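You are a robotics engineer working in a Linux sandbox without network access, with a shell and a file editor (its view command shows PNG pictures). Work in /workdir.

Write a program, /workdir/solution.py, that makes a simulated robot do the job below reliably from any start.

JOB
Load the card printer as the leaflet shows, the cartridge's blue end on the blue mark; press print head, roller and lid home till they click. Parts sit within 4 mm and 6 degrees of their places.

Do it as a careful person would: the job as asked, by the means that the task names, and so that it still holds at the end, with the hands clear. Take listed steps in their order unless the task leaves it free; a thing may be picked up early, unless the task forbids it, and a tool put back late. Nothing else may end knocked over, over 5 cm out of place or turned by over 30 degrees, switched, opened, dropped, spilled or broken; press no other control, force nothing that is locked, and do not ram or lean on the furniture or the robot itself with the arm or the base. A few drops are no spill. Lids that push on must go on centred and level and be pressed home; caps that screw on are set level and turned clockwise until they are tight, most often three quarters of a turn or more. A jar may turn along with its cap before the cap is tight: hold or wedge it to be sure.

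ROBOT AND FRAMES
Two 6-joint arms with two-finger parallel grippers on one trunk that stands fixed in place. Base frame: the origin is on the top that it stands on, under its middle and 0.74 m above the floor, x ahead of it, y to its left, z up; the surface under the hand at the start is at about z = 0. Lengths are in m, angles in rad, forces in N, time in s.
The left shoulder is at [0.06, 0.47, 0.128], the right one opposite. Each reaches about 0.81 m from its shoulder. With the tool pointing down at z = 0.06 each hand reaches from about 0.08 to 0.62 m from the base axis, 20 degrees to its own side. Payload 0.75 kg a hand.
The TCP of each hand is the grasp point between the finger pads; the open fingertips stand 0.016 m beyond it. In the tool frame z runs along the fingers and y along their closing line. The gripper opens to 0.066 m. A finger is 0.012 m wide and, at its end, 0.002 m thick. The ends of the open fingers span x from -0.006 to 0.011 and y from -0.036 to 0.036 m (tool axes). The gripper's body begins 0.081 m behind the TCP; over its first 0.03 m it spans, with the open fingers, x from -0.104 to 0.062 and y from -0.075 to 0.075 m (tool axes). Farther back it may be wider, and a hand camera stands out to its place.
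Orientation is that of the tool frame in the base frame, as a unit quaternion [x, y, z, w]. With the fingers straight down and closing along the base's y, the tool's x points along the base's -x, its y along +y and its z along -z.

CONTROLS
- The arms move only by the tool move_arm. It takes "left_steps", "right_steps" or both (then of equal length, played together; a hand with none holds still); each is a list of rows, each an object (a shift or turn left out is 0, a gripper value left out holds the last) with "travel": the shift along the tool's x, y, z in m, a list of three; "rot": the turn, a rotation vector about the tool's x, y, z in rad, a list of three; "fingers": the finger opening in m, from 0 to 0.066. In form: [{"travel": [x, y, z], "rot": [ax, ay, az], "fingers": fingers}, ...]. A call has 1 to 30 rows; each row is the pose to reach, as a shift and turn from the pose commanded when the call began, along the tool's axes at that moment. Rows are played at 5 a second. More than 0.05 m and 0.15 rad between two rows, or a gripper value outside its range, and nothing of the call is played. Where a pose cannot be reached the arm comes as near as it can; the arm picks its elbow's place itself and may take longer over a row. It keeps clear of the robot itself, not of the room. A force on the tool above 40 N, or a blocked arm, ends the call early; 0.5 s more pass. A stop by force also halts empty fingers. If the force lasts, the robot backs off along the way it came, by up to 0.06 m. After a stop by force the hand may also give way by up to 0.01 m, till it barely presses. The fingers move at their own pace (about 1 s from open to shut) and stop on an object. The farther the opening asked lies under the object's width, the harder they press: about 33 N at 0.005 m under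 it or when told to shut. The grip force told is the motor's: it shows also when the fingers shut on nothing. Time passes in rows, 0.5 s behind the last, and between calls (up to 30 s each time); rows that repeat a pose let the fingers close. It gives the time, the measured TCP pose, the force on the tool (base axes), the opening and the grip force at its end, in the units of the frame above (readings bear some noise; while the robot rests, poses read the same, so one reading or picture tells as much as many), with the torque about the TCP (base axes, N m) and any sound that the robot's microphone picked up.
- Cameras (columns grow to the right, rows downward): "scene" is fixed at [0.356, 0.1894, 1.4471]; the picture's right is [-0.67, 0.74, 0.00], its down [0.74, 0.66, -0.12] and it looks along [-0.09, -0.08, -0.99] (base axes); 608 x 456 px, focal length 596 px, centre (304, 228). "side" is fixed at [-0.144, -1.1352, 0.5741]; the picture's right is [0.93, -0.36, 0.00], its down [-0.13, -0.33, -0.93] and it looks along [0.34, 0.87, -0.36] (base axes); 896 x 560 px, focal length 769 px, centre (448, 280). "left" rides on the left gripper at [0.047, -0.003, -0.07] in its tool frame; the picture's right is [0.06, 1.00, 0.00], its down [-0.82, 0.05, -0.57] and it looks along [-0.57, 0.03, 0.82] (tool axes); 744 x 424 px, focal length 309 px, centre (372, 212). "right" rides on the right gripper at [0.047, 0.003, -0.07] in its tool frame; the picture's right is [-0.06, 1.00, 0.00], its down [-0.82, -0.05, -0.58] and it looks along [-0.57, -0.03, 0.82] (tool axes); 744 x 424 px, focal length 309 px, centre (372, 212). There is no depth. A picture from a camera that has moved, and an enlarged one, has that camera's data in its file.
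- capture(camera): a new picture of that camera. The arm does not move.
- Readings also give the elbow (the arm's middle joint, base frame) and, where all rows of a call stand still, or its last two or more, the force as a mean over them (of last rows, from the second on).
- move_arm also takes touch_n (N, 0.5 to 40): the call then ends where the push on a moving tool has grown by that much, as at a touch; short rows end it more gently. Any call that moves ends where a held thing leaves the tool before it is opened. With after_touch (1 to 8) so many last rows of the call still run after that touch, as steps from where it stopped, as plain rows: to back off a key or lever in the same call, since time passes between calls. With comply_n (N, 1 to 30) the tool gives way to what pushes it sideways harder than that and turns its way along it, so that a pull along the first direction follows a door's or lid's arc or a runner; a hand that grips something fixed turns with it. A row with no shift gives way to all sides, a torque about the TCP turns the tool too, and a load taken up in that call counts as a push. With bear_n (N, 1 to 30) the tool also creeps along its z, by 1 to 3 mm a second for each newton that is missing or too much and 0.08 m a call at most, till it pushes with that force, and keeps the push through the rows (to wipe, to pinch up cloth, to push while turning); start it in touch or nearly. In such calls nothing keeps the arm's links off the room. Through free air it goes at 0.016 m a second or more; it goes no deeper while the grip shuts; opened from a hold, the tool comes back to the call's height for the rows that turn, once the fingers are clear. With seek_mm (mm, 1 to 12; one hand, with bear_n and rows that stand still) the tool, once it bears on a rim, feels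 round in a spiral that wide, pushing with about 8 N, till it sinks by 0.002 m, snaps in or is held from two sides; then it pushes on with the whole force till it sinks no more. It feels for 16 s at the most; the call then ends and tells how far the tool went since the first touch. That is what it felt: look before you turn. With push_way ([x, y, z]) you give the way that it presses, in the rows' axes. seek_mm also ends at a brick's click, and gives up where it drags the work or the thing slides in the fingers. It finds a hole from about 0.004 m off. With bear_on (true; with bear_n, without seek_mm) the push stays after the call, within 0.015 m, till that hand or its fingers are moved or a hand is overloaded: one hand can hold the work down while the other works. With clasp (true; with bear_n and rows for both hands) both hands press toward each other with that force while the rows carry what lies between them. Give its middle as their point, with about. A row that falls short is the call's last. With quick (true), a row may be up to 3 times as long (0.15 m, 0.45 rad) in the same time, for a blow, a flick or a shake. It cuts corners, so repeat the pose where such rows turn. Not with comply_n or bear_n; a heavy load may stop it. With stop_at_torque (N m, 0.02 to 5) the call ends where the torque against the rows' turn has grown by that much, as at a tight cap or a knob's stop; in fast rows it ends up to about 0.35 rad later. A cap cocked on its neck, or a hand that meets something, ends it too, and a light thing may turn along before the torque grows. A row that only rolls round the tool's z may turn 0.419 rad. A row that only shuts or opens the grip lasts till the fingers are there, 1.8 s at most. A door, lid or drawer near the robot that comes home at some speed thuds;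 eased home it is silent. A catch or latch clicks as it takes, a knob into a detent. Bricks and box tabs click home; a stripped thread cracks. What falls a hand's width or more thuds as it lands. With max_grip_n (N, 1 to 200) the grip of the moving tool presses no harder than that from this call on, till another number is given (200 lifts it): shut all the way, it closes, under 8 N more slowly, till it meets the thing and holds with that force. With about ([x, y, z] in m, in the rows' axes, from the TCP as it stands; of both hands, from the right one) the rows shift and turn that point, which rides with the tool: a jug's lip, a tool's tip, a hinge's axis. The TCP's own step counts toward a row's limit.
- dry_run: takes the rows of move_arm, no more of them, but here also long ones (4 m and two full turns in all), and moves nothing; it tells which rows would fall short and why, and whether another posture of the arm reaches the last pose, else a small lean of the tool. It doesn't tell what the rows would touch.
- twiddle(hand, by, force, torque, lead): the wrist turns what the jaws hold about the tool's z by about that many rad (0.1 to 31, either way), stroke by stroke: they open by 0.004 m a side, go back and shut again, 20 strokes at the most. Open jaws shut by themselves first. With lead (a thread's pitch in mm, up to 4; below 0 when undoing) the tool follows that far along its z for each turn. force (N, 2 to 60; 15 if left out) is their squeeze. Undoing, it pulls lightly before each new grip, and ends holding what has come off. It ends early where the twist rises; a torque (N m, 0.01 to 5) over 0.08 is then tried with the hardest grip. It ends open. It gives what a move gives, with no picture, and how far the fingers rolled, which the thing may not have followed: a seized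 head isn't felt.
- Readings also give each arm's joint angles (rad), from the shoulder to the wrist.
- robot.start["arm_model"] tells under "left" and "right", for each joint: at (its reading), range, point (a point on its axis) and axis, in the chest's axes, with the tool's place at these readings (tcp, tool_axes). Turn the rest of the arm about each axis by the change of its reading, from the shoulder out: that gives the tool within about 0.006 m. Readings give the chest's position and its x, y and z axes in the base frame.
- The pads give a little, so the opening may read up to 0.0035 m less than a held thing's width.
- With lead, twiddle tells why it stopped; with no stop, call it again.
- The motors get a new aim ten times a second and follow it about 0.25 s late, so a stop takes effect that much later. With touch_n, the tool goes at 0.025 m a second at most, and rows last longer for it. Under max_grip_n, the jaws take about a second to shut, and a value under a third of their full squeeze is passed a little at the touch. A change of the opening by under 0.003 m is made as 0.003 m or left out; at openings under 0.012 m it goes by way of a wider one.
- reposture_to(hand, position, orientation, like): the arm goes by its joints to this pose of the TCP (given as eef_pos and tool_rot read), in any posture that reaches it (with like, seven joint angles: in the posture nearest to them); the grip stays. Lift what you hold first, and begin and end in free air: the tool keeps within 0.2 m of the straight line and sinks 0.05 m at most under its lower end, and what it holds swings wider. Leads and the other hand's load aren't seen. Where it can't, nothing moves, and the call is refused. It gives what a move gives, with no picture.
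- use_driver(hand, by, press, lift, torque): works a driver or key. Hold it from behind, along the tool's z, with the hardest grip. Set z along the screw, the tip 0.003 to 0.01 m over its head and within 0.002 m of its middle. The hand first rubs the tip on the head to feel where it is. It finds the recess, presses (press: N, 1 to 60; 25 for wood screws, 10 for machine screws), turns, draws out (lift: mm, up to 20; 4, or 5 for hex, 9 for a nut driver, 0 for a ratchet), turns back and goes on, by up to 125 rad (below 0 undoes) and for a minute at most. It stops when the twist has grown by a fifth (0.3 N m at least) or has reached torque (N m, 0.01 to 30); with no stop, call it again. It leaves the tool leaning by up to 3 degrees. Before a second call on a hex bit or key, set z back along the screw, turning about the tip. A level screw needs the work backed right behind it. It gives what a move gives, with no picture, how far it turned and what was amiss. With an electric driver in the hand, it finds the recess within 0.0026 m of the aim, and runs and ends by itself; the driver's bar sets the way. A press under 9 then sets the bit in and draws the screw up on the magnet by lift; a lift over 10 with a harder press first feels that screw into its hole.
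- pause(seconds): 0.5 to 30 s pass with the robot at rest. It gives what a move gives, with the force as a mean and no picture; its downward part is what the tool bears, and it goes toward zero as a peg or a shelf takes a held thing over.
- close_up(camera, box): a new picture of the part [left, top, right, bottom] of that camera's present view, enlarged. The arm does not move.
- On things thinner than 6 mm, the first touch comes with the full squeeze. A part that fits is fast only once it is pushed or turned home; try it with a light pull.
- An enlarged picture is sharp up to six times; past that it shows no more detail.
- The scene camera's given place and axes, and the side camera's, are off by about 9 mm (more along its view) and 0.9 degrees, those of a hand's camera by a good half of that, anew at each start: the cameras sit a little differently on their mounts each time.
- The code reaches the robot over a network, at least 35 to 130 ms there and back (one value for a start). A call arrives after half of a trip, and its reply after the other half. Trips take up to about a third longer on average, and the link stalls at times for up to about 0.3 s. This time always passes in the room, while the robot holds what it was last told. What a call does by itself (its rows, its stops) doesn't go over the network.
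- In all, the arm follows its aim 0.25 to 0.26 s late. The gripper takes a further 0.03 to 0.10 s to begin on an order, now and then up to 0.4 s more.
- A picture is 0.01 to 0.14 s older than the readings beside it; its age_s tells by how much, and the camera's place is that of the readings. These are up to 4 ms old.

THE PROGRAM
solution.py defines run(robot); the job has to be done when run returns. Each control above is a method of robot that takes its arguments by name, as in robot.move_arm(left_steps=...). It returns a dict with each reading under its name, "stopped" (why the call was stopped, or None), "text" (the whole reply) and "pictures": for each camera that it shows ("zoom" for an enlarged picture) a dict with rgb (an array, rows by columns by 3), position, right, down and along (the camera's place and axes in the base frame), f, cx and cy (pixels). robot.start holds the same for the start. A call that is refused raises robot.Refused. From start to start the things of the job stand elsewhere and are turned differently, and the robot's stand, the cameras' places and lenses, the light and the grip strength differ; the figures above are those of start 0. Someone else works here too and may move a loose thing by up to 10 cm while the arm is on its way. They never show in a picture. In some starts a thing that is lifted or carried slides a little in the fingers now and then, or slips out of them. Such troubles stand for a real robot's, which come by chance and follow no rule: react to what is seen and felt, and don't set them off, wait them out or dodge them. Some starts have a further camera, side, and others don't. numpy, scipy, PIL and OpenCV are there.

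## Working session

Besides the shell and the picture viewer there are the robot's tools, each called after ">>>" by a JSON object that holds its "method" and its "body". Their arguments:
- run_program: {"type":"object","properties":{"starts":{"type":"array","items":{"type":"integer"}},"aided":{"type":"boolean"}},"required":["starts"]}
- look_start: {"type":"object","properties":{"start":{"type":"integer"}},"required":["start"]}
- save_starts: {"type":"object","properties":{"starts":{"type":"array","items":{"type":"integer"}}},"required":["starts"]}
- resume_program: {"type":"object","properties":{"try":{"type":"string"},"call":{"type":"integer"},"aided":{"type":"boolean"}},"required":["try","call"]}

Start 0 reads:
time: 0.0
left_eef_pos: [0.2921, 0.2005, 0.3013]
left_tool_rot: [0.002, 1.0, 0.009, -0.007]
left_wrist_force: [0.7, -0.1, -0.5]
left_moment: [0.03, 0.01, -0.03]
left_width: 0.066
left_grip_force: 0.1
left_joint angles: [0.859, 0.033, 0.0, 1.285, 0.0, 1.847, 0.855]
left_elbow: [0.1051, 0.4169, 0.4261]
right_eef_pos: [0.2811, -0.0594, 0.2727]
right_tool_rot: [-0.005, 1.0, -0.01, -0.006]
right_wrist_force: [-0.3, -0.1, -0.4]
right_moment: [-0.03, -0.04, 0.0]
right_width: 0.066
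right_grip_force: 0.1
right_joint angles: [1.077, 0.473, 0.0, 0.742, 0.002, 1.95, 1.066]
right_elbow: [0.1499, -0.3031, 0.3679]
chest position: [-0.0001, 0.0001, 0.1279]
chest axes: [[1.0, 0.0, 0.0], [0.0, 1.0, 0.0], [0.0, 0.0, 1.0]]
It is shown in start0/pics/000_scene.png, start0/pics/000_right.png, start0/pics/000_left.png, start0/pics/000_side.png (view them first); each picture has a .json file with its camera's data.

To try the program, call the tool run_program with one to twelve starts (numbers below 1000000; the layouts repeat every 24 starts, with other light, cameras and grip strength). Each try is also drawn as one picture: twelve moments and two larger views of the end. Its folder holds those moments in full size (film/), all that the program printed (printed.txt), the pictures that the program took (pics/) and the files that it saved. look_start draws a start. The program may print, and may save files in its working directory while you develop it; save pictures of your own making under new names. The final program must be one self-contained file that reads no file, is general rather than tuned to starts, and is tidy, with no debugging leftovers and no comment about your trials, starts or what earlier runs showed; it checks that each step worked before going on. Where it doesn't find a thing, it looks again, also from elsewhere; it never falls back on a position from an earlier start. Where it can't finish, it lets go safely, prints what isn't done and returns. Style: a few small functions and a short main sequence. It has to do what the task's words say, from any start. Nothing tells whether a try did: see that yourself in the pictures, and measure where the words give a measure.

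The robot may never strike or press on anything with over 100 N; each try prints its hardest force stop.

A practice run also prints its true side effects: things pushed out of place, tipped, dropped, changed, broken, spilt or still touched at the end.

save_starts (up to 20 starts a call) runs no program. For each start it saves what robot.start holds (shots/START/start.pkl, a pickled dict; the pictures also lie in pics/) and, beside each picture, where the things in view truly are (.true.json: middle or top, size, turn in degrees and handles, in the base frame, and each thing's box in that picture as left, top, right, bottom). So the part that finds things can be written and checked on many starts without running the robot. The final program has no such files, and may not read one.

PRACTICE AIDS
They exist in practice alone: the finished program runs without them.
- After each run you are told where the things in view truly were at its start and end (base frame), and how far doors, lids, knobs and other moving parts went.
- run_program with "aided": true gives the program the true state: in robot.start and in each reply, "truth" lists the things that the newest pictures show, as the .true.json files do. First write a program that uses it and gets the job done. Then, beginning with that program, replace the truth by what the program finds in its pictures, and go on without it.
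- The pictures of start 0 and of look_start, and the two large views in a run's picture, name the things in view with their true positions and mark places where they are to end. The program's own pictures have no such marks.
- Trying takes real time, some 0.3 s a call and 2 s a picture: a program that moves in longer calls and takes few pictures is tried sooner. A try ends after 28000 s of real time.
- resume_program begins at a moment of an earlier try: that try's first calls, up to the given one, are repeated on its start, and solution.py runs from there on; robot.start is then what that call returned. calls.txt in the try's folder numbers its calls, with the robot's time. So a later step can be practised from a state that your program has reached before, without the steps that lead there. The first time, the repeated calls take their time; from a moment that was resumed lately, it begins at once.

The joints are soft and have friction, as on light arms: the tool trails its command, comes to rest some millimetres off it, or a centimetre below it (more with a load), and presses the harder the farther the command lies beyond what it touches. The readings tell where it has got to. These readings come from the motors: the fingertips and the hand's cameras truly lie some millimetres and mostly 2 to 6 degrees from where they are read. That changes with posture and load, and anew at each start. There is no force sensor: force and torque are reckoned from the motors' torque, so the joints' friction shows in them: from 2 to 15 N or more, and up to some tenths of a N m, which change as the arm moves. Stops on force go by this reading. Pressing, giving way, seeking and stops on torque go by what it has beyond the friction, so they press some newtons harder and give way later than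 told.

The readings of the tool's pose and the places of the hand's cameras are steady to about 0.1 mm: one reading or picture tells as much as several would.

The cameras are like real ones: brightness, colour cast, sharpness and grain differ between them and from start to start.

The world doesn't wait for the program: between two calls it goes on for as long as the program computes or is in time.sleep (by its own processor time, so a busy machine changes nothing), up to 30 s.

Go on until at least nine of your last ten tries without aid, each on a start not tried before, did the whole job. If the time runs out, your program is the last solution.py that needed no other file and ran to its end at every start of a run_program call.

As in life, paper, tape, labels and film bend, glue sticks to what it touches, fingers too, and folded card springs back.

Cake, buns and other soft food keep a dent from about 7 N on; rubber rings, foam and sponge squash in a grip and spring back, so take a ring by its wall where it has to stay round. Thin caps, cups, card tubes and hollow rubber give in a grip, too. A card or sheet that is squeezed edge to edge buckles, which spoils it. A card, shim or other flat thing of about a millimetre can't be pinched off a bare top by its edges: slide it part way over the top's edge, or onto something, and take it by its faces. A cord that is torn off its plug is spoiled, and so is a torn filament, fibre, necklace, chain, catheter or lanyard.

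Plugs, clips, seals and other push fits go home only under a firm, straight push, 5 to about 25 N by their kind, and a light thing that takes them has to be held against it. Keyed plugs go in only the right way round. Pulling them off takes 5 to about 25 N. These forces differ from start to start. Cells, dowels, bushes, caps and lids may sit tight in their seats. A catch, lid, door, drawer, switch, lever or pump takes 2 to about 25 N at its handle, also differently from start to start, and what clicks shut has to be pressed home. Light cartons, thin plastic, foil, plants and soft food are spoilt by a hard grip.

```bash
cd /workdir; ls -laR . | head -50; cat start0/pics/*.json; nproc; python3 -c "import numpy, scipy, cv2; print(numpy.__version__, scipy.__version__, cv2.__version__)"
```

```text
.:
total 16
drwxr-xr-x  4 agent agent 4096 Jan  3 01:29 .
drwxr-xr-x 22 root  root  4096 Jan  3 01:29 ..
drwxr-xr-x  2 agent agent 4096 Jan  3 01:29 pics
drwxr-xr-x  3 agent agent 4096 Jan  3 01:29 start0

./pics:
total 8
drwxr-xr-x 2 agent agent 4096 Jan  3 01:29 .
drwxr-xr-x 4 agent agent 4096 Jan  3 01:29 ..

./start0:
total 12
drwxr-xr-x 3 agent agent 4096 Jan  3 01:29 .
drwxr-xr-x 4 agent agent 4096 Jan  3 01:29 ..
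drwxr-xr-x 2 agent agent 4096 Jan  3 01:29 pics

./start0/pics:
total 1984
drwxr-xr-x 2 agent agent   4096 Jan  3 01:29 .
drwxr-xr-x 3 agent agent   4096 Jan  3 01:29 ..
-rw-r--r-- 1 agent agent    197 Jan  1  1970 000_left.json
-rw-r--r-- 1 agent agent 393882 Jan  1  1970 000_left.png
-rw-r--r-- 1 agent agent    199 Jan  1  1970 000_right.json
-rw-r--r-- 1 agent agent 444006 Jan  1  1970 000_right.png
-rw-r--r-- 1 agent agent    196 Jan  1  1970 000_scene.json
-rw-r--r-- 1 agent agent 471029 Jan  1  1970 000_scene.png
-rw-r--r-- 1 agent agent    198 Jan  1  1970 000_side.json
-rw-r--r-- 1 agent agent 688199 Jan  1  1970 000_side.png
{"position": [0.246, 0.1959, 0.3722], "right": [-0.0577, 0.9982, 0.0168], "down": [0.8252, 0.0382, 0.5636], "along": [0.5619, 0.0464, -0.8259], "f": 309.2, "cx": 372.0, "cy": 212.0, "age_s": 0.038}{"position": [0.2349, -0.0554, 0.3434], "right": [0.048, 0.9986, -0.0207], "down": [0.8239, -0.0279, 0.566], "along": [0.5647, -0.0442, -0.8242], "f": 309.2, "cx": 372.0, "cy": 212.0, "age_s": 0.027}{"position": [0.356, 0.1894, 1.4471], "right": [-0.6694, 0.7429, 0.0], "down": [0.7371, 0.6642, -0.1244], "along": [-0.0924, -0.0833, -0.9922], "f": 595.5, "cx": 304.0, "cy": 228.0, "age_s": 0.02}{"position": [-0.144, -1.1352, 0.5741], "right": [0.9333, -0.3591, 0.0], "down": [-0.1285, -0.334, -0.9338], "along": [0.3353, 0.8715, -0.3578], "f": 769.3, "cx": 448.0, "cy": 280.0, "age_s": 0.014}2
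2.3.5 1.16.1 4.12.0
```

View /workdir/start0/pics/000_scene.png

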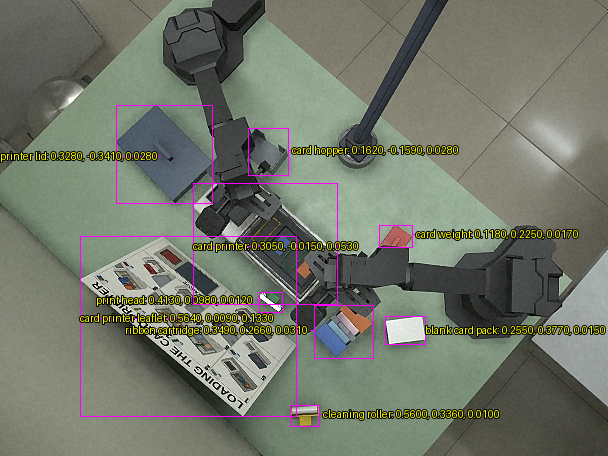

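View /workdir/start0/pics/000_side.png

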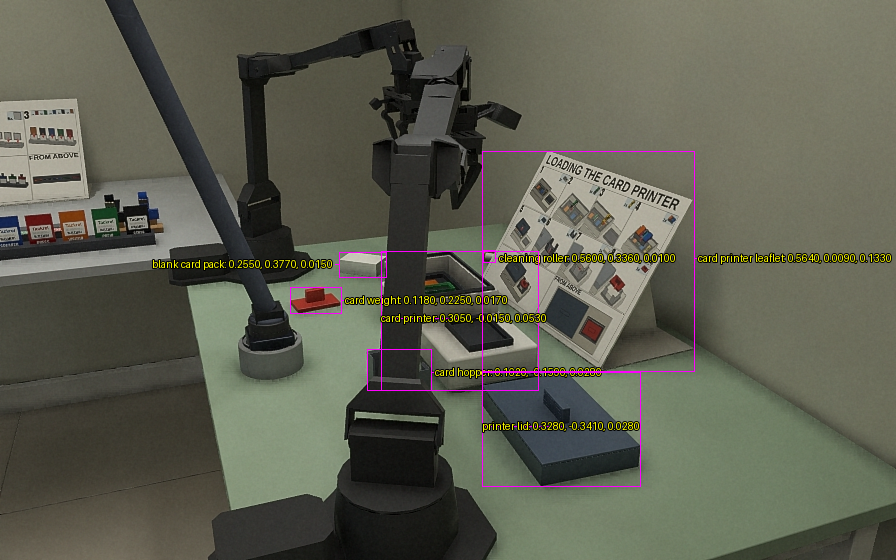

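View /workdir/start0/pics/000_left.png

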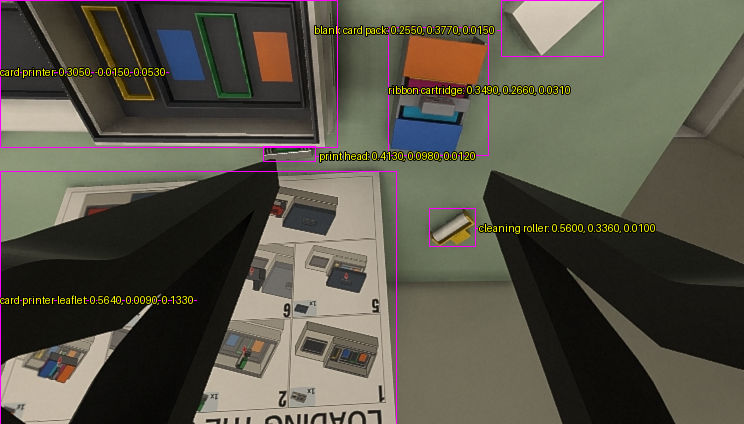

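View /workdir/start0/pics/000_right.png

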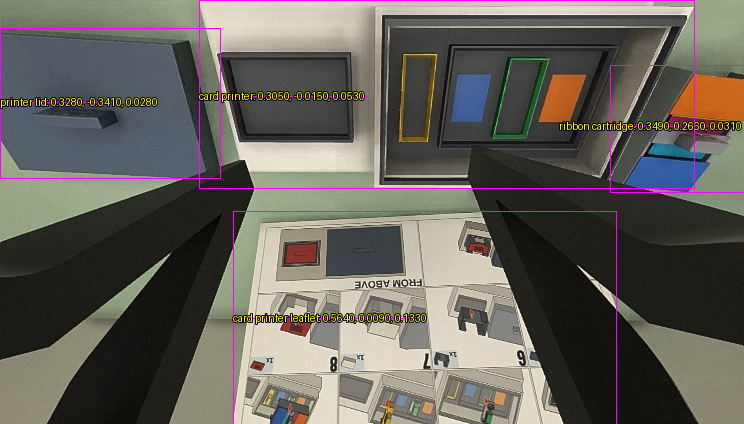

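>>> {"method": "save_starts", "body": {"starts": [0,1,2,3,4,5,6,7,8,9,10,11]}}

```text
shots/0: start.pkl, pics/000_scene.true.json, pics/000_right.true.json, pics/000_left.true.json, pics/000_side.true.json
shots/1: start.pkl, pics/000_scene.true.json, pics/000_right.true.json, pics/000_left.true.json, pics/000_side.true.json
shots/2: start.pkl, pics/000_scene.true.json, pics/000_right.true.json, pics/000_left.true.json, pics/000_side.true.json
shots/3: start.pkl, pics/000_scene.true.json, pics/000_right.true.json, pics/000_left.true.json, pics/000_side.true.json
shots/4: start.pkl, pics/000_scene.true.json, pics/000_right.true.json, pics/000_left.true.json, pics/000_side.true.json
shots/5: start.pkl, pics/000_scene.true.json, pics/000_right.true.json, pics/000_left.true.json, pics/000_side.true.json
shots/6: start.pkl, pics/000_scene.true.json, pics/000_right.true.json, pics/000_left.true.json, pics/000_side.true.json
shots/7: start.pkl, pics/000_scene.true.json, pics/000_right.true.json, pics/000_left.true.json, pics/000_side.true.json
shots/8: start.pkl, pics/000_scene.true.json, pics/000_right.true.json, pics/000_left.true.json, pics/000_side.true.json
shots/9: start.pkl, pics/000_scene.true.json, pics/000_right.true.json, pics/000_left.true.json, pics/000_side.true.json
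shots/10: start.pkl, pics/000_scene.true.json, pics/000_right.true.json, pics/000_left.true.json, pics/000_side.true.json
shots/11: start.pkl, pics/000_scene.true.json, pics/000_right.true.json, pics/000_left.true.json, pics/000_side.true.json
```

```bash
cd /workdir; cat > solution.py <<'E'
import pickle, numpy as np
from PIL import Image
def run(robot):
    s = robot.start
    print({k:v for k,v in s.items() if k not in ('pictures',)})
    print([m for m in dir(robot) if not m.startswith('__')])
    r = robot.close_up(camera='side', box=[480,140,700,380])
    print(r['text'])
    r = robot.close_up(camera='right', box=[230,205,560,424])
    r = robot.close_up(camera='left', box=[0,170,400,424])
    r = robot.close_up(camera='scene', box=[75,230,305,420])
    r = robot.close_up(camera='right', box=[370,0,700,200])
    r = robot.close_up(camera='right', box=[190,0,400,200])
    r = robot.close_up(camera='left', box=[370,20,510,170])
E
```

```text
(no output)
```

>>> {"method": "run_program", "body": {"starts": [0], "aided": true}}

```text
start 0: the program ran to its end; ended at 1 s after 7 calls; force stops 0; side effects: none; picture: runs/002_start0/film.png
truly, at the start (base frame, m): ribbon cartridge middle [0.349, 0.266, 0.031], turned -5.0 degrees; card hopper middle [0.162, -0.159, 0.028], turned 96.0 degrees; blank card pack middle [0.255, 0.377, 0.015], turned -41.0 degrees; card weight middle [0.118, 0.225, 0.017], turned 6.0 degrees; print head middle [0.413, 0.098, 0.012], turned -174.0 degrees; cleaning roller middle [0.56, 0.336, 0.01], turned 46.0 degrees; printer lid middle [0.328, -0.341, 0.028], turned -93.0 degrees; card printer middle [0.305, -0.015, 0.053], turned -90.0 degrees; card printer leaflet middle [0.564, 0.009, 0.133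], turned -86.0 degrees
truly, at the end (base frame, m): ribbon cartridge middle [0.349, 0.266, 0.031], turned -5.0 degrees; card hopper middle [0.162, -0.159, 0.028], turned 96.0 degrees; blank card pack middle [0.255, 0.377, 0.015], turned -41.0 degrees; card weight middle [0.118, 0.225, 0.017], turned 6.0 degrees; print head middle [0.413, 0.098, 0.012], turned -174.0 degrees; cleaning roller middle [0.56, 0.336, 0.01], turned 46.0 degrees; printer lid middle [0.328, -0.341, 0.028], turned -93.0 degrees; card printer middle [0.305, -0.015, 0.053], turned -90.0 degrees; card printer leaflet middle [0.564, 0.009, 0.133], turned -86.0 degrees
: [0.0, 0.03]}, {'name': 'card weight', 'centre': [0.118, 0.225, 0.017], 'size': [0.084, 0.052, 0.034], 'yaw': 6.0, 'tilt': 0, 'foot_top_z': [0.0, 0.034]}, {'name': 'print head', 'centre': [0.413, 0.098, 0.012], 'size': [0.024, 0.06, 0.029], 'yaw': -174.0, 'tilt': 90, 'foot_top_z': [0.0, 0.024]}, {'name': 'cleaning roller', 'centre': [0.56, 0.336, 0.01], 'size': [0.02, 0.066, 0.044], 'yaw': 46.0, 'tilt': 90, 'foot_top_z': [0.0, 0.02]}, {'name': 'printer lid', 'centre': [0.328, -0.341, 0.028], 'size': [0.208, 0.136, 0.056], 'yaw': -93.0, 'tilt': 0, 'foot_top_z': [0.0, 0.056]}, {'name': 'card printer', 'centre': [0.305, -0.015, 0.053], 'size': [0.35, 0.15, 0.105], 'yaw': -90.0, 'tilt': 0, 'foot_top_z': [0.0, 0.105]}, {'name': 'card printer leaflet', 'centre': [0.564, 0.009, 0.133], 'size': [0.42, 0.193, 0.265], 'yaw': -86.0, 'tilt': 0, 'foot_top_z': [0.0, 0.265]}], 'arm_model': {'left': {'at': [0.85957, 0.03368, 0.0, 1.28386, 0.0007, 1.84673, 0.85573], 'range': [[-3.05433, 3.05433], [-1.81514, 1.22173], [0.0, 0.0], [0.03491, 3.10669], [-3.05433, 3.05433], [-1.8326, 2.19911], [-3.05433, 3.05433]], 'point': [[0.06, 0.47, -0.048], [0.06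, 0.47, 0.0], [0.06, 0.47, 0.0], [0.1054, 0.4173, 0.2979], [0.2318, 0.2706, 0.348], [0.295, 0.1973, 0.373], [0.2934, 0.199, 0.2683]], 'axis': [[0.0, 0.0, -1.0], [0.7575, 0.6528, 0.0], [0.0, 0.0, 0.0], [0.7575, 0.6528, 0.0], [-0.632, 0.7333, -0.2506], [0.7576, 0.6527, -0.0007], [0.0153, -0.0167, 0.9997]], 'slides': [False, False, False, False, False, False, False], 'tcp': [0.2921, 0.2006, 0.1734], 'tool_axes': [[-0.9999, 0.0031, 0.0146], [0.0033, 0.9999, 0.0167], [-0.0145, 0.0167, -0.9998]]}, 'right': {'at': [1.07634, 0.47316, 0.0, 0.74194, 0.00175, 1.94936, 1.0657], 'range': [[-3.05433, 3.05433], [-1.81514, 1.22173], [0.0, 0.0], [0.03491, 3.10669], [-3.05433, 3.05433], [-1.8326, 2.19911], [-3.05433, 3.05433]], 'point': [[0.06, -0.47, -0.048], [0.06, -0.47, 0.0], [0.06, -0.47, 0.0], [0.15, -0.303, 0.2399], [0.239, -0.138, 0.3096], [0.2835, -0.0555, 0.3444], [0.2822, -0.0575, 0.2397]], 'axis': [[0.0, 0.0, 1.0], [-0.8803, 0.4745, 0.0], [0.0, 0.0, 0.0], [-0.8803, 0.4745, 0.0], [0.4448, 0.8251, 0.3483], [-0.8805, 0.474, 0.0017], [-0.0122, -0.0192, -0.9997]], 'slides': [False, False, False, False, False, False, False], 'tcp': [0.2811, -0.0593, 0.1447], 'tool_axes': [[-0.9999, -0.0104, 0.0116], [-0.0106, 0.9998, -0.0191], [-0.0114, -0.0192, -0.9998]]}}}
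['Refused', '_answer', '_n', 'start']
2.33 times; it has an f, cx and cy of its own
```

```bash
cd /workdir; find runs -type f | head -50; cat runs/002_start0/printed.txt | head -c 5000; cat shots/0/pics/000_scene.true.json; cat runs/002_start0/calls.txt
```

```text
runs/002_start0/film/01_0s.png
runs/002_start0/film/06_1s.png
runs/002_start0/film/03_0s.png
runs/002_start0/film/08_1s.png
runs/002_start0/film/11_1s.png
runs/002_start0/film/02_0s.png
runs/002_start0/film/00_0s.png
runs/002_start0/film/04_0s.png
runs/002_start0/film/07_1s.png
runs/002_start0/film/10_1s.png
runs/002_start0/film/05_0s.png
runs/002_start0/film/09_1s.png
runs/002_start0/calls.txt
runs/002_start0/solution.py
runs/002_start0/printed.txt
runs/002_start0/pics/007_zoom.json
runs/002_start0/pics/004_zoom.png
runs/002_start0/pics/000_scene.png
runs/002_start0/pics/003_zoom.json
runs/002_start0/pics/005_zoom.png
runs/002_start0/pics/000_left.json
runs/002_start0/pics/000_left.png
runs/002_start0/pics/002_zoom.json
runs/002_start0/pics/000_scene.json
runs/002_start0/pics/007_zoom.png
runs/002_start0/pics/000_right.png
runs/002_start0/pics/001_zoom.png
runs/002_start0/pics/001_zoom.json
runs/002_start0/pics/006_zoom.json
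runs/002_start0/pics/006_zoom.png
runs/002_start0/pics/004_zoom.json
runs/002_start0/pics/000_side.json
runs/002_start0/pics/003_zoom.png
runs/002_start0/pics/002_zoom.png
runs/002_start0/pics/005_zoom.json
runs/002_start0/pics/000_right.json
runs/002_start0/pics/000_side.png
runs/002_start0/film.png
{'stopped': None, 'text': 'time: 0.0\nleft_eef_pos: [0.2921, 0.2005, 0.3013]\nleft_tool_rot: [0.002, 1.0, 0.009, -0.007]\nleft_wrist_force: [0.7, -0.1, -0.5]\nleft_moment: [0.03, 0.01, -0.03]\nleft_width: 0.066\nleft_grip_force: 0.1\nleft_joint angles: [0.859, 0.033, 0.0, 1.285, 0.0, 1.847, 0.855]\nleft_elbow: [0.1051, 0.4169, 0.4261]\nright_eef_pos: [0.2811, -0.0594, 0.2727]\nright_tool_rot: [-0.005, 1.0, -0.01, -0.006]\nright_wrist_force: [-0.3, -0.1, -0.4]\nright_moment: [-0.03, -0.04, 0.0]\nright_width: 0.066\nright_grip_force: 0.1\nright_joint angles: [1.077, 0.473, 0.0, 0.742, 0.002, 1.95, 1.066]\nright_elbow: [0.1499, -0.3031, 0.3679]\nchest position: [-0.0001, 0.0001, 0.1279]\nchest axes: [[1.0, 0.0, 0.0], [0.0, 1.0, 0.0], [0.0, 0.0, 1.0]]', 'time': 0.0, 'left_eef_pos': [0.2921, 0.2005, 0.3013], 'left_tool_rot': [0.002, 1.0, 0.009, -0.007], 'left_wrist_force': [0.7, -0.1, -0.5], 'left_moment': [0.03, 0.01, -0.03], 'left_width': 0.066, 'left_grip_force': 0.1, 'left_joint angles': [0.859, 0.033, 0.0, 1.285, 0.0, 1.847, 0.855], 'left_elbow': [0.1051, 0.4169, 0.4261], 'right_eef_pos': [0.2811, -0.0594, 0.2727], 'right_tool_rot': [-0.005, 1.0, -0.01, -0.006], 'right_wrist_force': [-0.3, -0.1, -0.4], 'right_moment': [-0.03, -0.04, 0.0], 'right_width': 0.066, 'right_grip_force': 0.1, 'right_joint angles': [1.077, 0.473, 0.0, 0.742, 0.002, 1.95, 1.066], 'right_elbow': [0.1499, -0.3031, 0.3679], 'chest position': [-0.0001, 0.0001, 0.1279], 'chest axes': [[1.0, 0.0, 0.0], [0.0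, 1.0, 0.0], [0.0, 0.0, 1.0]], 'truth': [{'name': 'ribbon cartridge', 'centre': [0.349, 0.266, 0.031], 'size': [0.12, 0.076, 0.062], 'yaw': -5.0, 'tilt': 0, 'foot_top_z': [0.0, 0.062]}, {'name': 'card hopper', 'centre': [0.162, -0.159, 0.028], 'size': [0.094, 0.062, 0.056], 'yaw': 96.0, 'tilt': 0, 'foot_top_z': [0.0, 0.056]}, {'name': 'blank card pack', 'centre': [0.255, 0.377, 0.015], 'size': [0.086, 0.054, 0.03], 'yaw': -41.0, 'tilt': 0, 'foot_top_z': [0.0, 0.03]}, {'name': 'card weight', 'centre': [0.118, 0.225, 0.017], 'size': [0.084, 0.052, 0.034], 'yaw': 6.0, 'tilt': 0, 'foot_top_z': [0.0, 0.034]}, {'name': 'print head', 'centre': [0.413, 0.098, 0.012], 'size': [0.024, 0.06, 0.029], 'yaw': -174.0, 'tilt': 90, 'foot_top_z': [0.0, 0.024]}, {'name': 'cleaning roller', 'centre': [0.56, 0.336, 0.01], 'size': [0.02, 0.066, 0.044], 'yaw': 46.0, 'tilt': 90, 'foot_top_z': [0.0, 0.02]}, {'name': 'printer lid', 'centre': [0.328, -0.341, 0.028], 'size': [0.208, 0.136, 0.056], 'yaw': -93.0, 'tilt': 0, 'foot_top_z': [0.0, 0.056]}, {'name': 'card printer', 'centre': [0.305, -0.015, 0.053], 'size': [0.35, 0.15, 0.105], 'yaw': -90.0, 'tilt': 0, 'foot_top_z': [0.0, 0.105]}, {'name': 'card printer leaflet', 'centre': [0.564, 0.009, 0.133], 'size': [0.42, 0.193, 0.265], 'yaw': -86.0, 'tilt': 0, 'foot_top_z': [0.0, 0.265]}], 'arm_model': {'left': {'at': [0.85957, 0.03368, 0.0, 1.28386, 0.0007, 1.84673, 0.85573], 'range': [[-3.05433, 3.05433], [-1.81514, 1.22173], [0.0, 0.0], [0.03491, 3.10669], [-3.05433, 3.05433], [-1.8326, 2.19911], [-3.05433, 3.05433]], 'point': [[0.06, 0.47, -0.048], [0.06, 0.47, 0.0], [0.06, 0.47, 0.0], [0.1054, 0.4173, 0.2979], [0.2318, 0.2706, 0.348], [0.295, 0.1973, 0.373], [0.2934, 0.199, 0.2683]], 'axis': [[0.0, 0.0, -1.0], [0.7575, 0.6528, 0.0], [0.0, 0.0, 0.0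], [0.7575, 0.6528, 0.0], [-0.632, 0.7333, -0.2506], [0.7576, 0.6527, -0.0007], [0.0153, -0.0167, 0.9997]], 'slides': [False, False, False, False, False, False, False], 'tcp': [0.2921, 0.2006, 0.1734], 'tool_axes': [[-0.9999, 0.0031, 0.0146], [0.0033, 0.9999, 0.0167], [-0.0145, 0.0167, -0.9998]]}, 'right': {'at': [1.07634, 0.47316, 0.0, 0.74194, 0.00175, 1.94936, 1.0657], 'range': [[-3.05433, 3.05433], [-1.81514, 1.22173], [0.0, 0.0], [0.03491, 3.10669], [-3.05433, 3.05433], [-1.8326, 2.19911], [-3.05433, 3.05433]], 'point': [[0.06, -0.47, -0.048], [0.06, -0.47, 0.0], [0.06, -0.47, 0.0], [0.15, -0.303, 0.2399], [0.239, -0.138, 0.3096], [0.2835, -0.0555, 0.3444], [0.2822, -0.0575, 0.2397]], 'axis': [[0.0, 0.0, 1.0], [-0.8803, 0.4745, 0.0], [0.0, 0.0, 0.0], [-0.8803, 0.4745, 0.0], [0.4448, 0.8251, 0.3483], [-0.8805, 0.474, 0.0017], [-0.0122, -0.0192, -0.9997]], 'slides': [False, False, False, False, False, False, False], 'tcp': [0.2811, -0.0593, 0.1447], 'tool_axes': [[-0.9999, -0.0104, 0.0116], [-0.0106, 0.9998, -0.0191], [-0.0114, -0.0192, -0.9998]]}}}
['Refused', '_answer', '_n', 'start']
2.33 times; it has an f, cx and cy of its own
{"time_s": 0.0, "things": [{"name": "ribbon cartridge", "centre": [0.349, 0.266, 0.031], "size": [0.12, 0.076, 0.062], "yaw": -5.0, "tilt": 0, "foot_top_z": [0.0, 0.062], "box": [314, 305, 373, 358]}, {"name": "card hopper", "centre": [0.162, -0.159, 0.028], "size": [0.094, 0.062, 0.056], "yaw": 96.0, "tilt": 0, "foot_top_z": [0.0, 0.056], "box": [248, 128, 288, 175]}, {"name": "blank card pack", "centre": [0.255, 0.377, 0.015], "size": [0.086, 0.054, 0.03], "yaw": -41.0, "tilt": 0, "foot_top_z": [0.0, 0.03], "box": [385, 316, 425, 344]}, {"name": "card weight", "centre": [0.118, 0.225, 0.017], "size": [0.084, 0.052, 0.034], "yaw": 6.0, "tilt":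 0, "foot_top_z": [0.0, 0.034], "box": [379, 225, 412, 247]}, {"name": "print head", "centre": [0.413, 0.098, 0.012], "size": [0.024, 0.06, 0.029], "yaw": -174.0, "tilt": 90, "foot_top_z": [0.0, 0.024], "box": [259, 292, 282, 312]}, {"name": "cleaning roller", "centre": [0.56, 0.336, 0.01], "size": [0.02, 0.066, 0.044], "yaw": 46.0, "tilt": 90, "foot_top_z": [0.0, 0.02], "box": [290, 405, 319, 426]}, {"name": "printer lid", "centre": [0.328, -0.341, 0.028], "size": [0.208, 0.136, 0.056], "yaw": -93.0, "tilt": 0, "foot_top_z": [0.0, 0.056], "box": [116, 105, 212, 203]}, {"name": "card printer", "centre": [0.305, -0.015, 0.053], "size": [0.35, 0.15, 0.105], "yaw": -90.0, "tilt": 0, "foot_top_z": [0.0, 0.105], "box": [193, 183, 337, 304]}, {"name": "card printer leaflet", "centre": [0.564, 0.009, 0.133], "size": [0.42, 0.193, 0.265], "yaw": -86.0, "tilt": 0, "foot_top_z": [0.0, 0.265], "box": [80, 236, 296, 416]}]}1 0.1 s close_up
2 0.2 s close_up
3 0.3 s close_up
4 0.5 s close_up
5 0.6 s close_up
6 0.7 s close_up
7 0.8 s close_up
```

View /workdir/runs/002_start0/pics/001_zoom.png

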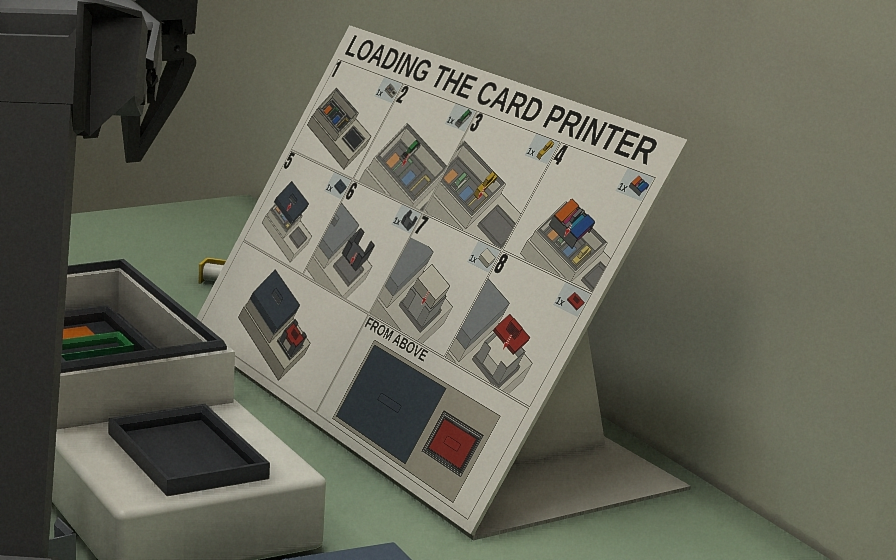

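View /workdir/runs/002_start0/pics/002_zoom.png

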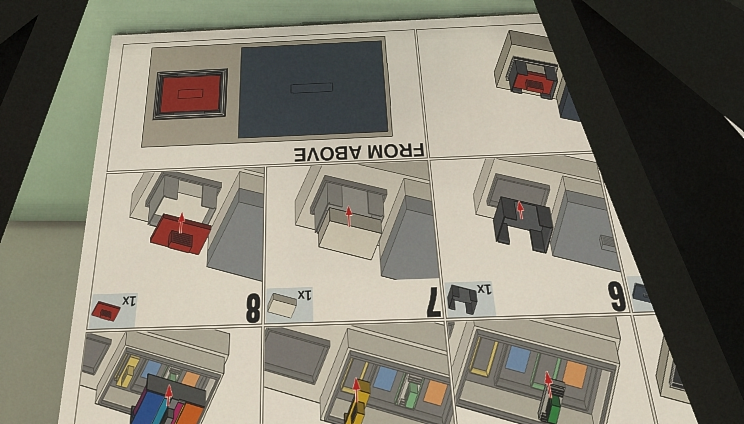

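View /workdir/runs/002_start0/pics/004_zoom.png

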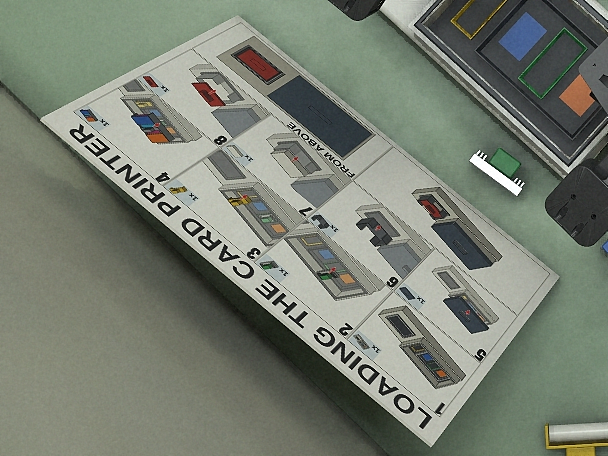

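View /workdir/runs/002_start0/pics/005_zoom.png

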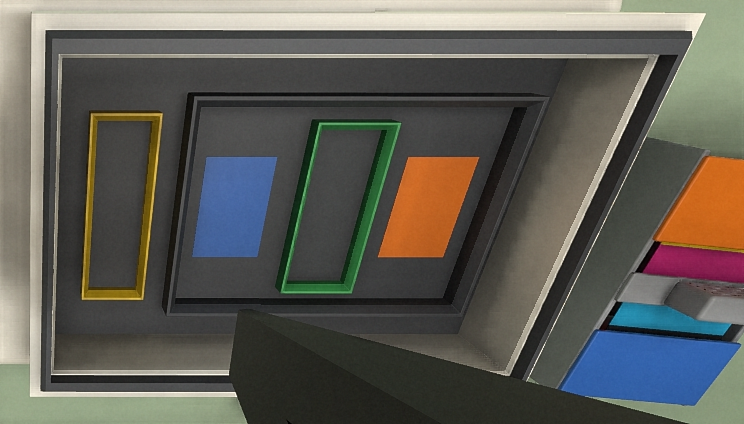

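View /workdir/runs/002_start0/film.png

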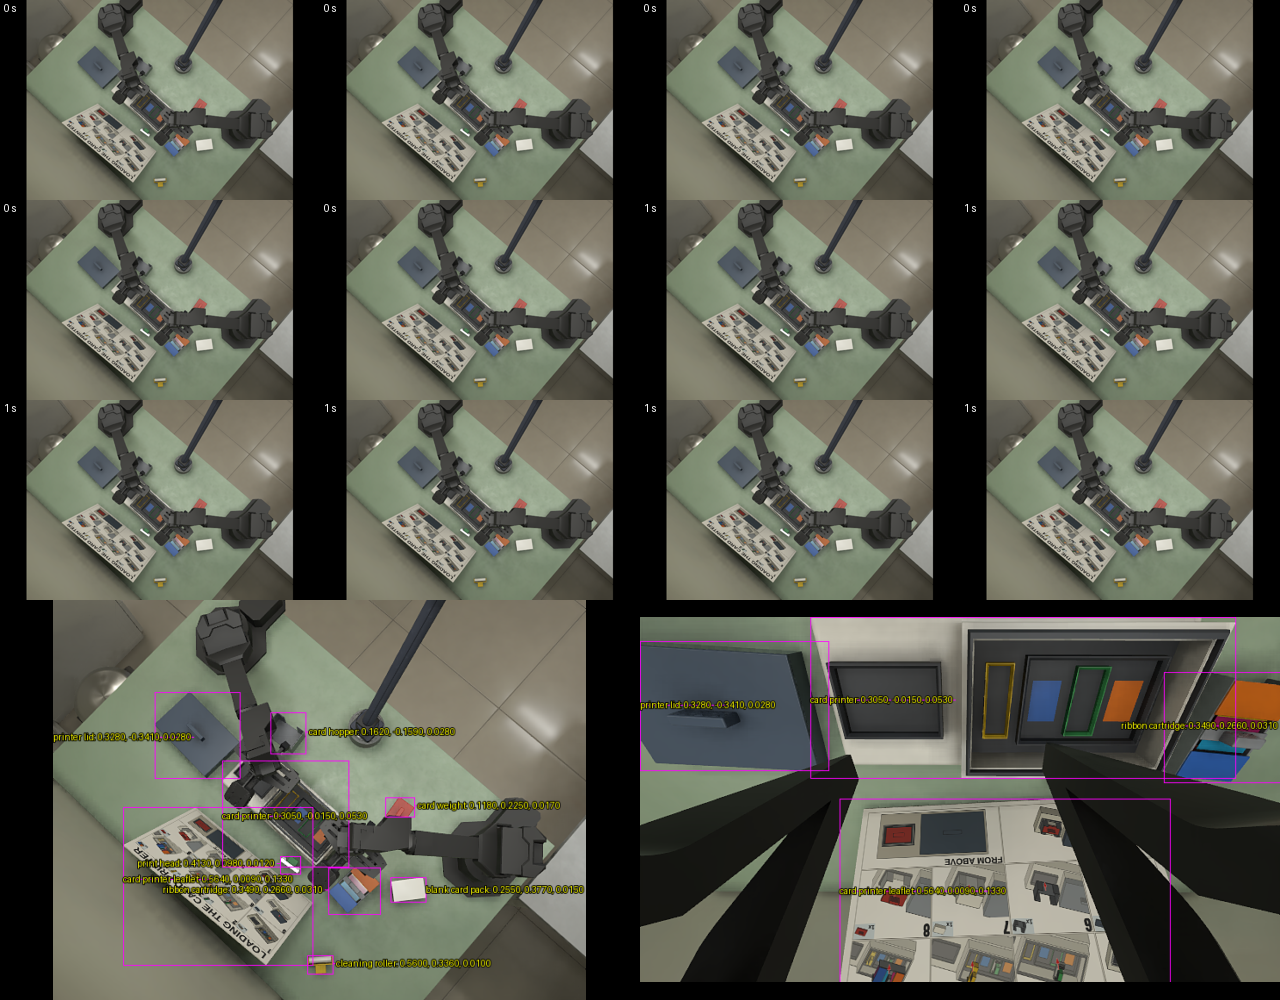

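```bash
cd /workdir; cat > lst.py <<'E'
import pickle, json, glob, sys, os
for s in range(24):
    f=f'shots/{s}/pics/000_scene.true.json'
    if not os.path.exists(f): continue
    d=pickle.load(open(f'shots/{s}/start.pkl','rb'))
    print('START',s,list(d['pictures']), d['left_eef_pos'], d['right_eef_pos'], d['pictures']['scene']['position'], d['pictures']['scene']['f'], d['pictures']['scene']['rgb'].shape, d['pictures']['left']['rgb'].shape, d['pictures']['left']['f'])
    seen={}
    for f in glob.glob(f'shots/{s}/pics/*.true.json'):
        for t in json.load(open(f))['things']:
            seen[t['name']]=t
    for n in sorted(seen):
        t=seen[n]; print('   %-22s'%n, t['centre'], t['size'], t['yaw'], t['tilt'], t['foot_top_z'], {k:v for k,v in t.items() if k not in('name','centre','size','yaw','tilt','foot_top_z','box')} or '')
E
python3 lst.py
python3 -c "
from PIL import Image
W=Image.new('RGB',(608*3,456*2))
for k in range(2):
  for i in range(6):
    im=Image.open(f'shots/{k*6+i}/pics/000_scene.png').convert('RGB').resize((608,456)); W.paste(im,((i%3)*608,(i//3)*456))
  W.save(f'm{k}.png')
"
```

```text
START 0 ['scene', 'right', 'left', 'side'] [0.2921, 0.2005, 0.3013] [0.2811, -0.0594, 0.2727] [0.356  0.1894 1.4471] 595.5 (456, 608, 3) (424, 744, 3) 309.2
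   blank card pack        [0.255, 0.377, 0.015] [0.086, 0.054, 0.03] -41.0 0 [0.0, 0.03] 
   card hopper            [0.162, -0.159, 0.028] [0.094, 0.062, 0.056] 96.0 0 [0.0, 0.056] 
   card printer           [0.305, -0.015, 0.053] [0.35, 0.15, 0.105] -90.0 0 [0.0, 0.105] 
   card printer leaflet   [0.564, 0.009, 0.133] [0.42, 0.193, 0.265] -86.0 0 [0.0, 0.265] 
   card weight            [0.118, 0.225, 0.017] [0.084, 0.052, 0.034] 6.0 0 [0.0, 0.034] 
   cleaning roller        [0.56, 0.336, 0.01] [0.02, 0.066, 0.044] 46.0 90 [0.0, 0.02] 
   print head             [0.413, 0.098, 0.012] [0.024, 0.06, 0.029] -174.0 90 [0.0, 0.024] 
   printer lid            [0.328, -0.341, 0.028] [0.208, 0.136, 0.056] -93.0 0 [0.0, 0.056] 
   ribbon cartridge       [0.349, 0.266, 0.031] [0.12, 0.076, 0.062] -5.0 0 [0.0, 0.062] 
START 1 ['scene', 'right', 'left', 'side'] [0.3121, 0.166, 0.2847] [0.3386, -0.0947, 0.2376] [-0.0464 -0.089   1.1798] 621.0 (456, 608, 3) (424, 744, 3) 309.2
   blank card pack        [0.167, 0.267, 0.015] [0.086, 0.054, 0.03] 108.0 0 [0.0, 0.03] 
   card hopper            [0.188, -0.2, 0.028] [0.094, 0.062, 0.056] 140.0 0 [0.0, 0.056] 
   card printer           [0.355, -0.065, 0.053] [0.35, 0.15, 0.105] -90.0 0 [0.0, 0.105] 
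   card printer leaflet   [0.605, -0.036, 0.133] [0.42, 0.193, 0.265] -87.0 0 [0.0, 0.265] 
   card weight            [0.323, 0.387, 0.017] [0.084, 0.052, 0.034] 88.0 0 [0.0, 0.034] 
   cleaning roller        [0.184, -0.05, 0.01] [0.02, 0.066, 0.044] -40.0 90 [0.0, 0.02] 
   print head             [0.171, 0.147, 0.012] [0.024, 0.06, 0.029] 83.0 90 [0.0, 0.024] 
   printer lid            [0.487, -0.388, 0.028] [0.208, 0.136, 0.056] 79.0 0 [0.0, 0.056] 
   ribbon cartridge       [0.411, 0.225, 0.031] [0.12, 0.076, 0.062] -83.0 0 [0.0, 0.062] 
START 2 ['scene', 'right', 'left', 'side'] [0.3466, 0.2868, 0.2401] [0.3433, -0.0721, 0.2376] [ 0.0523 -0.0339  1.1207] 475.2 (456, 608, 3) (424, 744, 3) 309.2
   blank card pack        [0.358, 0.446, 0.015] [0.086, 0.054, 0.03] -148.0 0 [0.0, 0.03] 
   card hopper            [0.112, -0.141, 0.028] [0.094, 0.062, 0.056] -85.0 0 [0.0, 0.056] 
   card printer           [0.355, -0.015, 0.053] [0.35, 0.15, 0.105] -90.0 0 [0.0, 0.105] 
   card printer leaflet   [0.612, -0.014, 0.133] [0.42, 0.193, 0.265] -92.0 0 [0.0, 0.265] 
   card weight            [0.615, 0.306, 0.017] [0.084, 0.052, 0.034] -121.0 0 [0.0, 0.034] 
   cleaning roller        [0.222, 0.247, 0.01] [0.02, 0.066, 0.044] 93.0 90 [0.0, 0.02] 
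   print head             [0.31, 0.283, 0.012] [0.024, 0.06, 0.029] -173.0 90 [0.0, 0.024] 
   printer lid            [0.402, -0.4, 0.028] [0.208, 0.136, 0.056] 98.0 0 [0.0, 0.056] 
   ribbon cartridge       [0.417, 0.221, 0.031] [0.12, 0.076, 0.062] 7.0 0 [0.0, 0.062] 
START 3 ['scene', 'right', 'left', 'side'] [0.3394, 0.29, 0.2791] [0.2843, -0.0341, 0.2374] [-0.1624  0.2283  1.4722] 626.4 (456, 608, 3) (424, 744, 3) 309.2
   blank card pack        [0.386, 0.304, 0.015] [0.086, 0.054, 0.03] -64.0 0 [0.0, 0.03] 
   card hopper            [0.116, -0.07, 0.028] [0.094, 0.062, 0.056] 145.0 0 [0.0, 0.056] 
   card printer           [0.355, 0.035, 0.053] [0.35, 0.15, 0.105] -90.0 0 [0.0, 0.105] 
   card printer leaflet   [0.634, 0.04, 0.133] [0.42, 0.193, 0.265] -90.0 0 [0.0, 0.265] 
   card weight            [0.487, 0.113, 0.017] [0.084, 0.052, 0.034] 101.0 0 [0.0, 0.034] 
   cleaning roller        [0.599, 0.456, 0.01] [0.02, 0.066, 0.044] 99.0 90 [0.0, 0.02] 
   print head             [0.168, 0.317, 0.012] [0.024, 0.06, 0.029] -140.0 90 [0.0, 0.024] 
   printer lid            [0.444, -0.347, 0.028] [0.208, 0.136, 0.056] 96.0 0 [0.0, 0.056] 
   ribbon cartridge       [0.56, 0.34, 0.031] [0.12, 0.076, 0.062] 77.0 0 [0.0, 0.062] 
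START 4 ['scene', 'right', 'left', 'side'] [0.3807, 0.2581, 0.239] [0.3359, -0.1032, 0.2376] [0.3025 0.0341 1.5712] 558.1 (456, 608, 3) (424, 744, 3) 309.2
   blank card pack        [0.377, 0.412, 0.015] [0.086, 0.054, 0.03] -50.0 0 [0.0, 0.03] 
   card hopper            [0.128, -0.118, 0.028] [0.094, 0.062, 0.056] 34.0 0 [0.0, 0.056] 
   card printer           [0.305, -0.065, 0.053] [0.35, 0.15, 0.105] -90.0 0 [0.0, 0.105] 
   card printer leaflet   [0.545, -0.087, 0.133] [0.42, 0.193, 0.265] -89.0 0 [0.0, 0.265] 
   card weight            [0.262, 0.215, 0.017] [0.084, 0.052, 0.034] 5.0 0 [0.0, 0.034] 
   cleaning roller        [0.145, 0.018, 0.01] [0.02, 0.066, 0.044] -49.0 90 [0.0, 0.02] 
   print head             [0.167, 0.144, 0.012] [0.024, 0.06, 0.029] -135.0 90 [0.0, 0.024] 
   printer lid            [0.388, -0.465, 0.028] [0.208, 0.136, 0.056] 109.0 0 [0.0, 0.056] 
   ribbon cartridge       [0.535, 0.224, 0.031] [0.12, 0.076, 0.062] -109.0 0 [0.0, 0.062] 
START 5 ['scene', 'right', 'left', 'side'] [0.3221, 0.145, 0.239] [0.3949, -0.4696, 0.2358] [-0.178  -0.2075  1.4328] 626.4 (456, 608, 3) (424, 744, 3) 309.2
   blank card pack        [0.256, 0.334, 0.015] [0.086, 0.054, 0.03] 153.0 0 [0.0, 0.03] 
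   card hopper            [0.174, -0.165, 0.028] [0.094, 0.062, 0.056] -134.0 0 [0.0, 0.056] 
   card printer           [0.355, -0.065, 0.053] [0.35, 0.15, 0.105] -90.0 0 [0.0, 0.105] 
   card printer leaflet   [0.564, 0.069, 0.133] [0.42, 0.193, 0.265] -94.0 0 [0.0, 0.265] 
   card weight            [0.398, 0.274, 0.017] [0.084, 0.052, 0.034] 81.0 0 [0.0, 0.034] 
   cleaning roller        [0.179, 0.131, 0.01] [0.02, 0.066, 0.044] -60.0 90 [0.0, 0.02] 
   print head             [0.163, -0.02, 0.012] [0.024, 0.06, 0.029] -155.0 90 [0.0, 0.024] 
   printer lid            [0.274, -0.395, 0.028] [0.208, 0.136, 0.056] 42.0 0 [0.0, 0.056] 
   ribbon cartridge       [0.299, 0.196, 0.031] [0.12, 0.076, 0.062] -81.0 0 [0.0, 0.062] 
START 6 ['scene', 'right', 'left', 'side'] [0.2979, 0.1923, 0.2966] [0.3464, -0.0577, 0.2369] [-0.0225 -0.2752  1.1437] 542.0 (456, 608, 3) (424, 744, 3) 309.2
   blank card pack        [0.335, 0.377, 0.015] [0.086, 0.054, 0.03] -159.0 0 [0.0, 0.03] 
   card hopper            [0.16, -0.06, 0.028] [0.094, 0.062, 0.056] -50.0 0 [0.0, 0.056] 
   card printer           [0.355, -0.065, 0.053] [0.35, 0.15, 0.105] -90.0 0 [0.0, 0.105] 
   card printer leaflet   [0.569, -0.119, 0.133] [0.42, 0.193, 0.265] -91.0 0 [0.0, 0.265] 
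   card weight            [0.267, 0.206, 0.017] [0.084, 0.052, 0.034] -17.0 0 [0.0, 0.034] 
   cleaning roller        [0.177, 0.107, 0.01] [0.02, 0.066, 0.044] -179.0 90 [0.0, 0.02] 
   print head             [0.137, 0.201, 0.012] [0.024, 0.06, 0.029] -127.0 90 [0.0, 0.024] 
   printer lid            [0.33, -0.398, 0.028] [0.208, 0.136, 0.056] -120.0 0 [0.0, 0.056] 
   ribbon cartridge       [0.406, 0.221, 0.031] [0.12, 0.076, 0.062] -82.0 0 [0.0, 0.062] 
START 7 ['scene', 'right', 'left', 'side'] [0.3175, 0.387, 0.2935] [0.3941, -0.4697, 0.2014] [-0.0967  0.0301  1.1333] 536.4 (456, 608, 3) (424, 744, 3) 309.2
   blank card pack        [0.517, 0.387, 0.015] [0.086, 0.054, 0.03] -23.0 0 [0.0, 0.03] 
   card hopper            [0.179, -0.153, 0.028] [0.094, 0.062, 0.056] 123.0 0 [0.0, 0.056] 
   card printer           [0.355, 0.035, 0.053] [0.35, 0.15, 0.105] -90.0 0 [0.0, 0.105] 
   card weight            [0.107, 0.169, 0.017] [0.084, 0.052, 0.034] 167.0 0 [0.0, 0.034] 
   cleaning roller        [0.155, 0.336, 0.01] [0.02, 0.066, 0.044] -171.0 90 [0.0, 0.02] 
   print head             [0.269, 0.514, 0.012] [0.024, 0.06, 0.029] -159.0 90 [0.0, 0.024] 
   printer lid            [0.417, -0.329, 0.028] [0.208, 0.136, 0.056] 8.0 0 [0.0, 0.056] 
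   ribbon cartridge       [0.338, 0.322, 0.031] [0.12, 0.076, 0.062] -126.0 0 [0.0, 0.062] 
START 8 ['scene', 'right', 'left', 'side'] [0.278, 0.0796, 0.2766] [0.3221, -0.1429, 0.2386] [-0.0072  0.1277  1.1109] 472.7 (456, 608, 3) (424, 744, 3) 309.2
   blank card pack        [0.195, 0.195, 0.015] [0.086, 0.054, 0.03] -59.0 0 [0.0, 0.03] 
   card hopper            [0.169, -0.117, 0.028] [0.094, 0.062, 0.056] 91.0 0 [0.0, 0.056] 
   card printer           [0.355, -0.065, 0.053] [0.35, 0.15, 0.105] -90.0 0 [0.0, 0.105] 
   card printer leaflet   [0.625, -0.045, 0.133] [0.42, 0.193, 0.265] -90.0 0 [0.0, 0.265] 
   card weight            [0.4, 0.332, 0.017] [0.084, 0.052, 0.034] 16.0 0 [0.0, 0.034] 
   cleaning roller        [0.153, 0.047, 0.01] [0.02, 0.066, 0.044] 15.0 90 [0.0, 0.02] 
   print head             [0.486, -0.078, 0.012] [0.024, 0.06, 0.029] -20.0 90 [0.0, 0.024] 
   printer lid            [0.398, -0.387, 0.028] [0.208, 0.136, 0.056] 169.0 0 [0.0, 0.056] 
   ribbon cartridge       [0.384, 0.211, 0.031] [0.12, 0.076, 0.062] -18.0 0 [0.0, 0.062] 
START 9 ['scene', 'right', 'left', 'side'] [0.3171, 0.155, 0.2385] [0.3454, -0.0628, 0.2368] [-0.1308  0.2758  1.5044] 626.4 (456, 608, 3) (424, 744, 3) 309.2
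   blank card pack        [0.139, 0.201, 0.015] [0.086, 0.054, 0.03] 75.0 0 [0.0, 0.03] 
   card hopper            [0.185, -0.198, 0.028] [0.094, 0.062, 0.056] 76.0 0 [0.0, 0.056] 
   card printer           [0.355, -0.015, 0.053] [0.35, 0.15, 0.105] -90.0 0 [0.0, 0.105] 
   card printer leaflet   [0.606, 0.015, 0.133] [0.42, 0.193, 0.265] -90.0 0 [0.0, 0.265] 
   card weight            [0.402, 0.414, 0.017] [0.084, 0.052, 0.034] -37.0 0 [0.0, 0.034] 
   cleaning roller        [0.147, 0.319, 0.01] [0.02, 0.066, 0.044] 113.0 90 [0.0, 0.02] 
   print head             [0.238, 0.116, 0.012] [0.024, 0.06, 0.029] -160.0 90 [0.0, 0.024] 
   printer lid            [0.428, -0.375, 0.028] [0.208, 0.136, 0.056] -36.0 0 [0.0, 0.056] 
   ribbon cartridge       [0.404, 0.28, 0.031] [0.12, 0.076, 0.062] -17.0 0 [0.0, 0.062] 
START 10 ['scene', 'right', 'left', 'side'] [0.352, 0.3153, 0.2903] [0.394, -0.4691, 0.2016] [0.0024 0.0901 1.1739] 495.1 (456, 608, 3) (424, 744, 3) 309.2
   blank card pack        [0.218, 0.473, 0.015] [0.086, 0.054, 0.03] 116.0 0 [0.0, 0.03] 
   card hopper            [0.179, -0.085, 0.028] [0.094, 0.062, 0.056] 5.0 0 [0.0, 0.056] 
   card printer           [0.355, 0.035, 0.053] [0.35, 0.15, 0.105] -90.0 0 [0.0, 0.105] 
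   card printer leaflet   [0.611, 0.031, 0.133] [0.42, 0.193, 0.265] -89.0 0 [0.0, 0.265] 
   card weight            [0.391, 0.292, 0.017] [0.084, 0.052, 0.034] 180.0 0 [0.0, 0.034] 
   cleaning roller        [0.311, 0.388, 0.01] [0.02, 0.066, 0.044] -93.0 90 [0.0, 0.02] 
   print head             [0.532, 0.316, 0.012] [0.024, 0.06, 0.029] 167.0 90 [0.0, 0.024] 
   printer lid            [0.459, -0.331, 0.028] [0.208, 0.136, 0.056] 166.0 0 [0.0, 0.056] 
   ribbon cartridge       [0.169, 0.242, 0.031] [0.12, 0.076, 0.062] 6.0 0 [0.0, 0.062] 
START 11 ['scene', 'right', 'left', 'side'] [0.304, 0.1802, 0.2385] [0.347, -0.054, 0.238] [ 0.5563 -0.3129  1.5116] 499.7 (456, 608, 3) (424, 744, 3) 309.2
   blank card pack        [0.374, 0.412, 0.015] [0.086, 0.054, 0.03] -174.0 0 [0.0, 0.03] 
   card hopper            [0.224, -0.337, 0.028] [0.094, 0.062, 0.056] -95.0 0 [0.0, 0.056] 
   card printer           [0.355, -0.065, 0.053] [0.35, 0.15, 0.105] -90.0 0 [0.0, 0.105] 
   card printer leaflet   [0.621, -0.068, 0.133] [0.42, 0.193, 0.265] -89.0 0 [0.0, 0.265] 
   card weight            [0.29, 0.269, 0.017] [0.084, 0.052, 0.034] 3.0 0 [0.0, 0.034] 
   cleaning roller        [0.216, 0.156, 0.01] [0.02, 0.066, 0.044] -16.0 90 [0.0, 0.02] 
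   print head             [0.603, 0.336, 0.012] [0.024, 0.06, 0.029] 178.0 90 [0.0, 0.024] 
   printer lid            [0.542, -0.419, 0.028] [0.208, 0.136, 0.056] -11.0 0 [0.0, 0.056] 
   ribbon cartridge       [0.446, 0.216, 0.031] [0.12, 0.076, 0.062] 89.0 0 [0.0, 0.062] 
```

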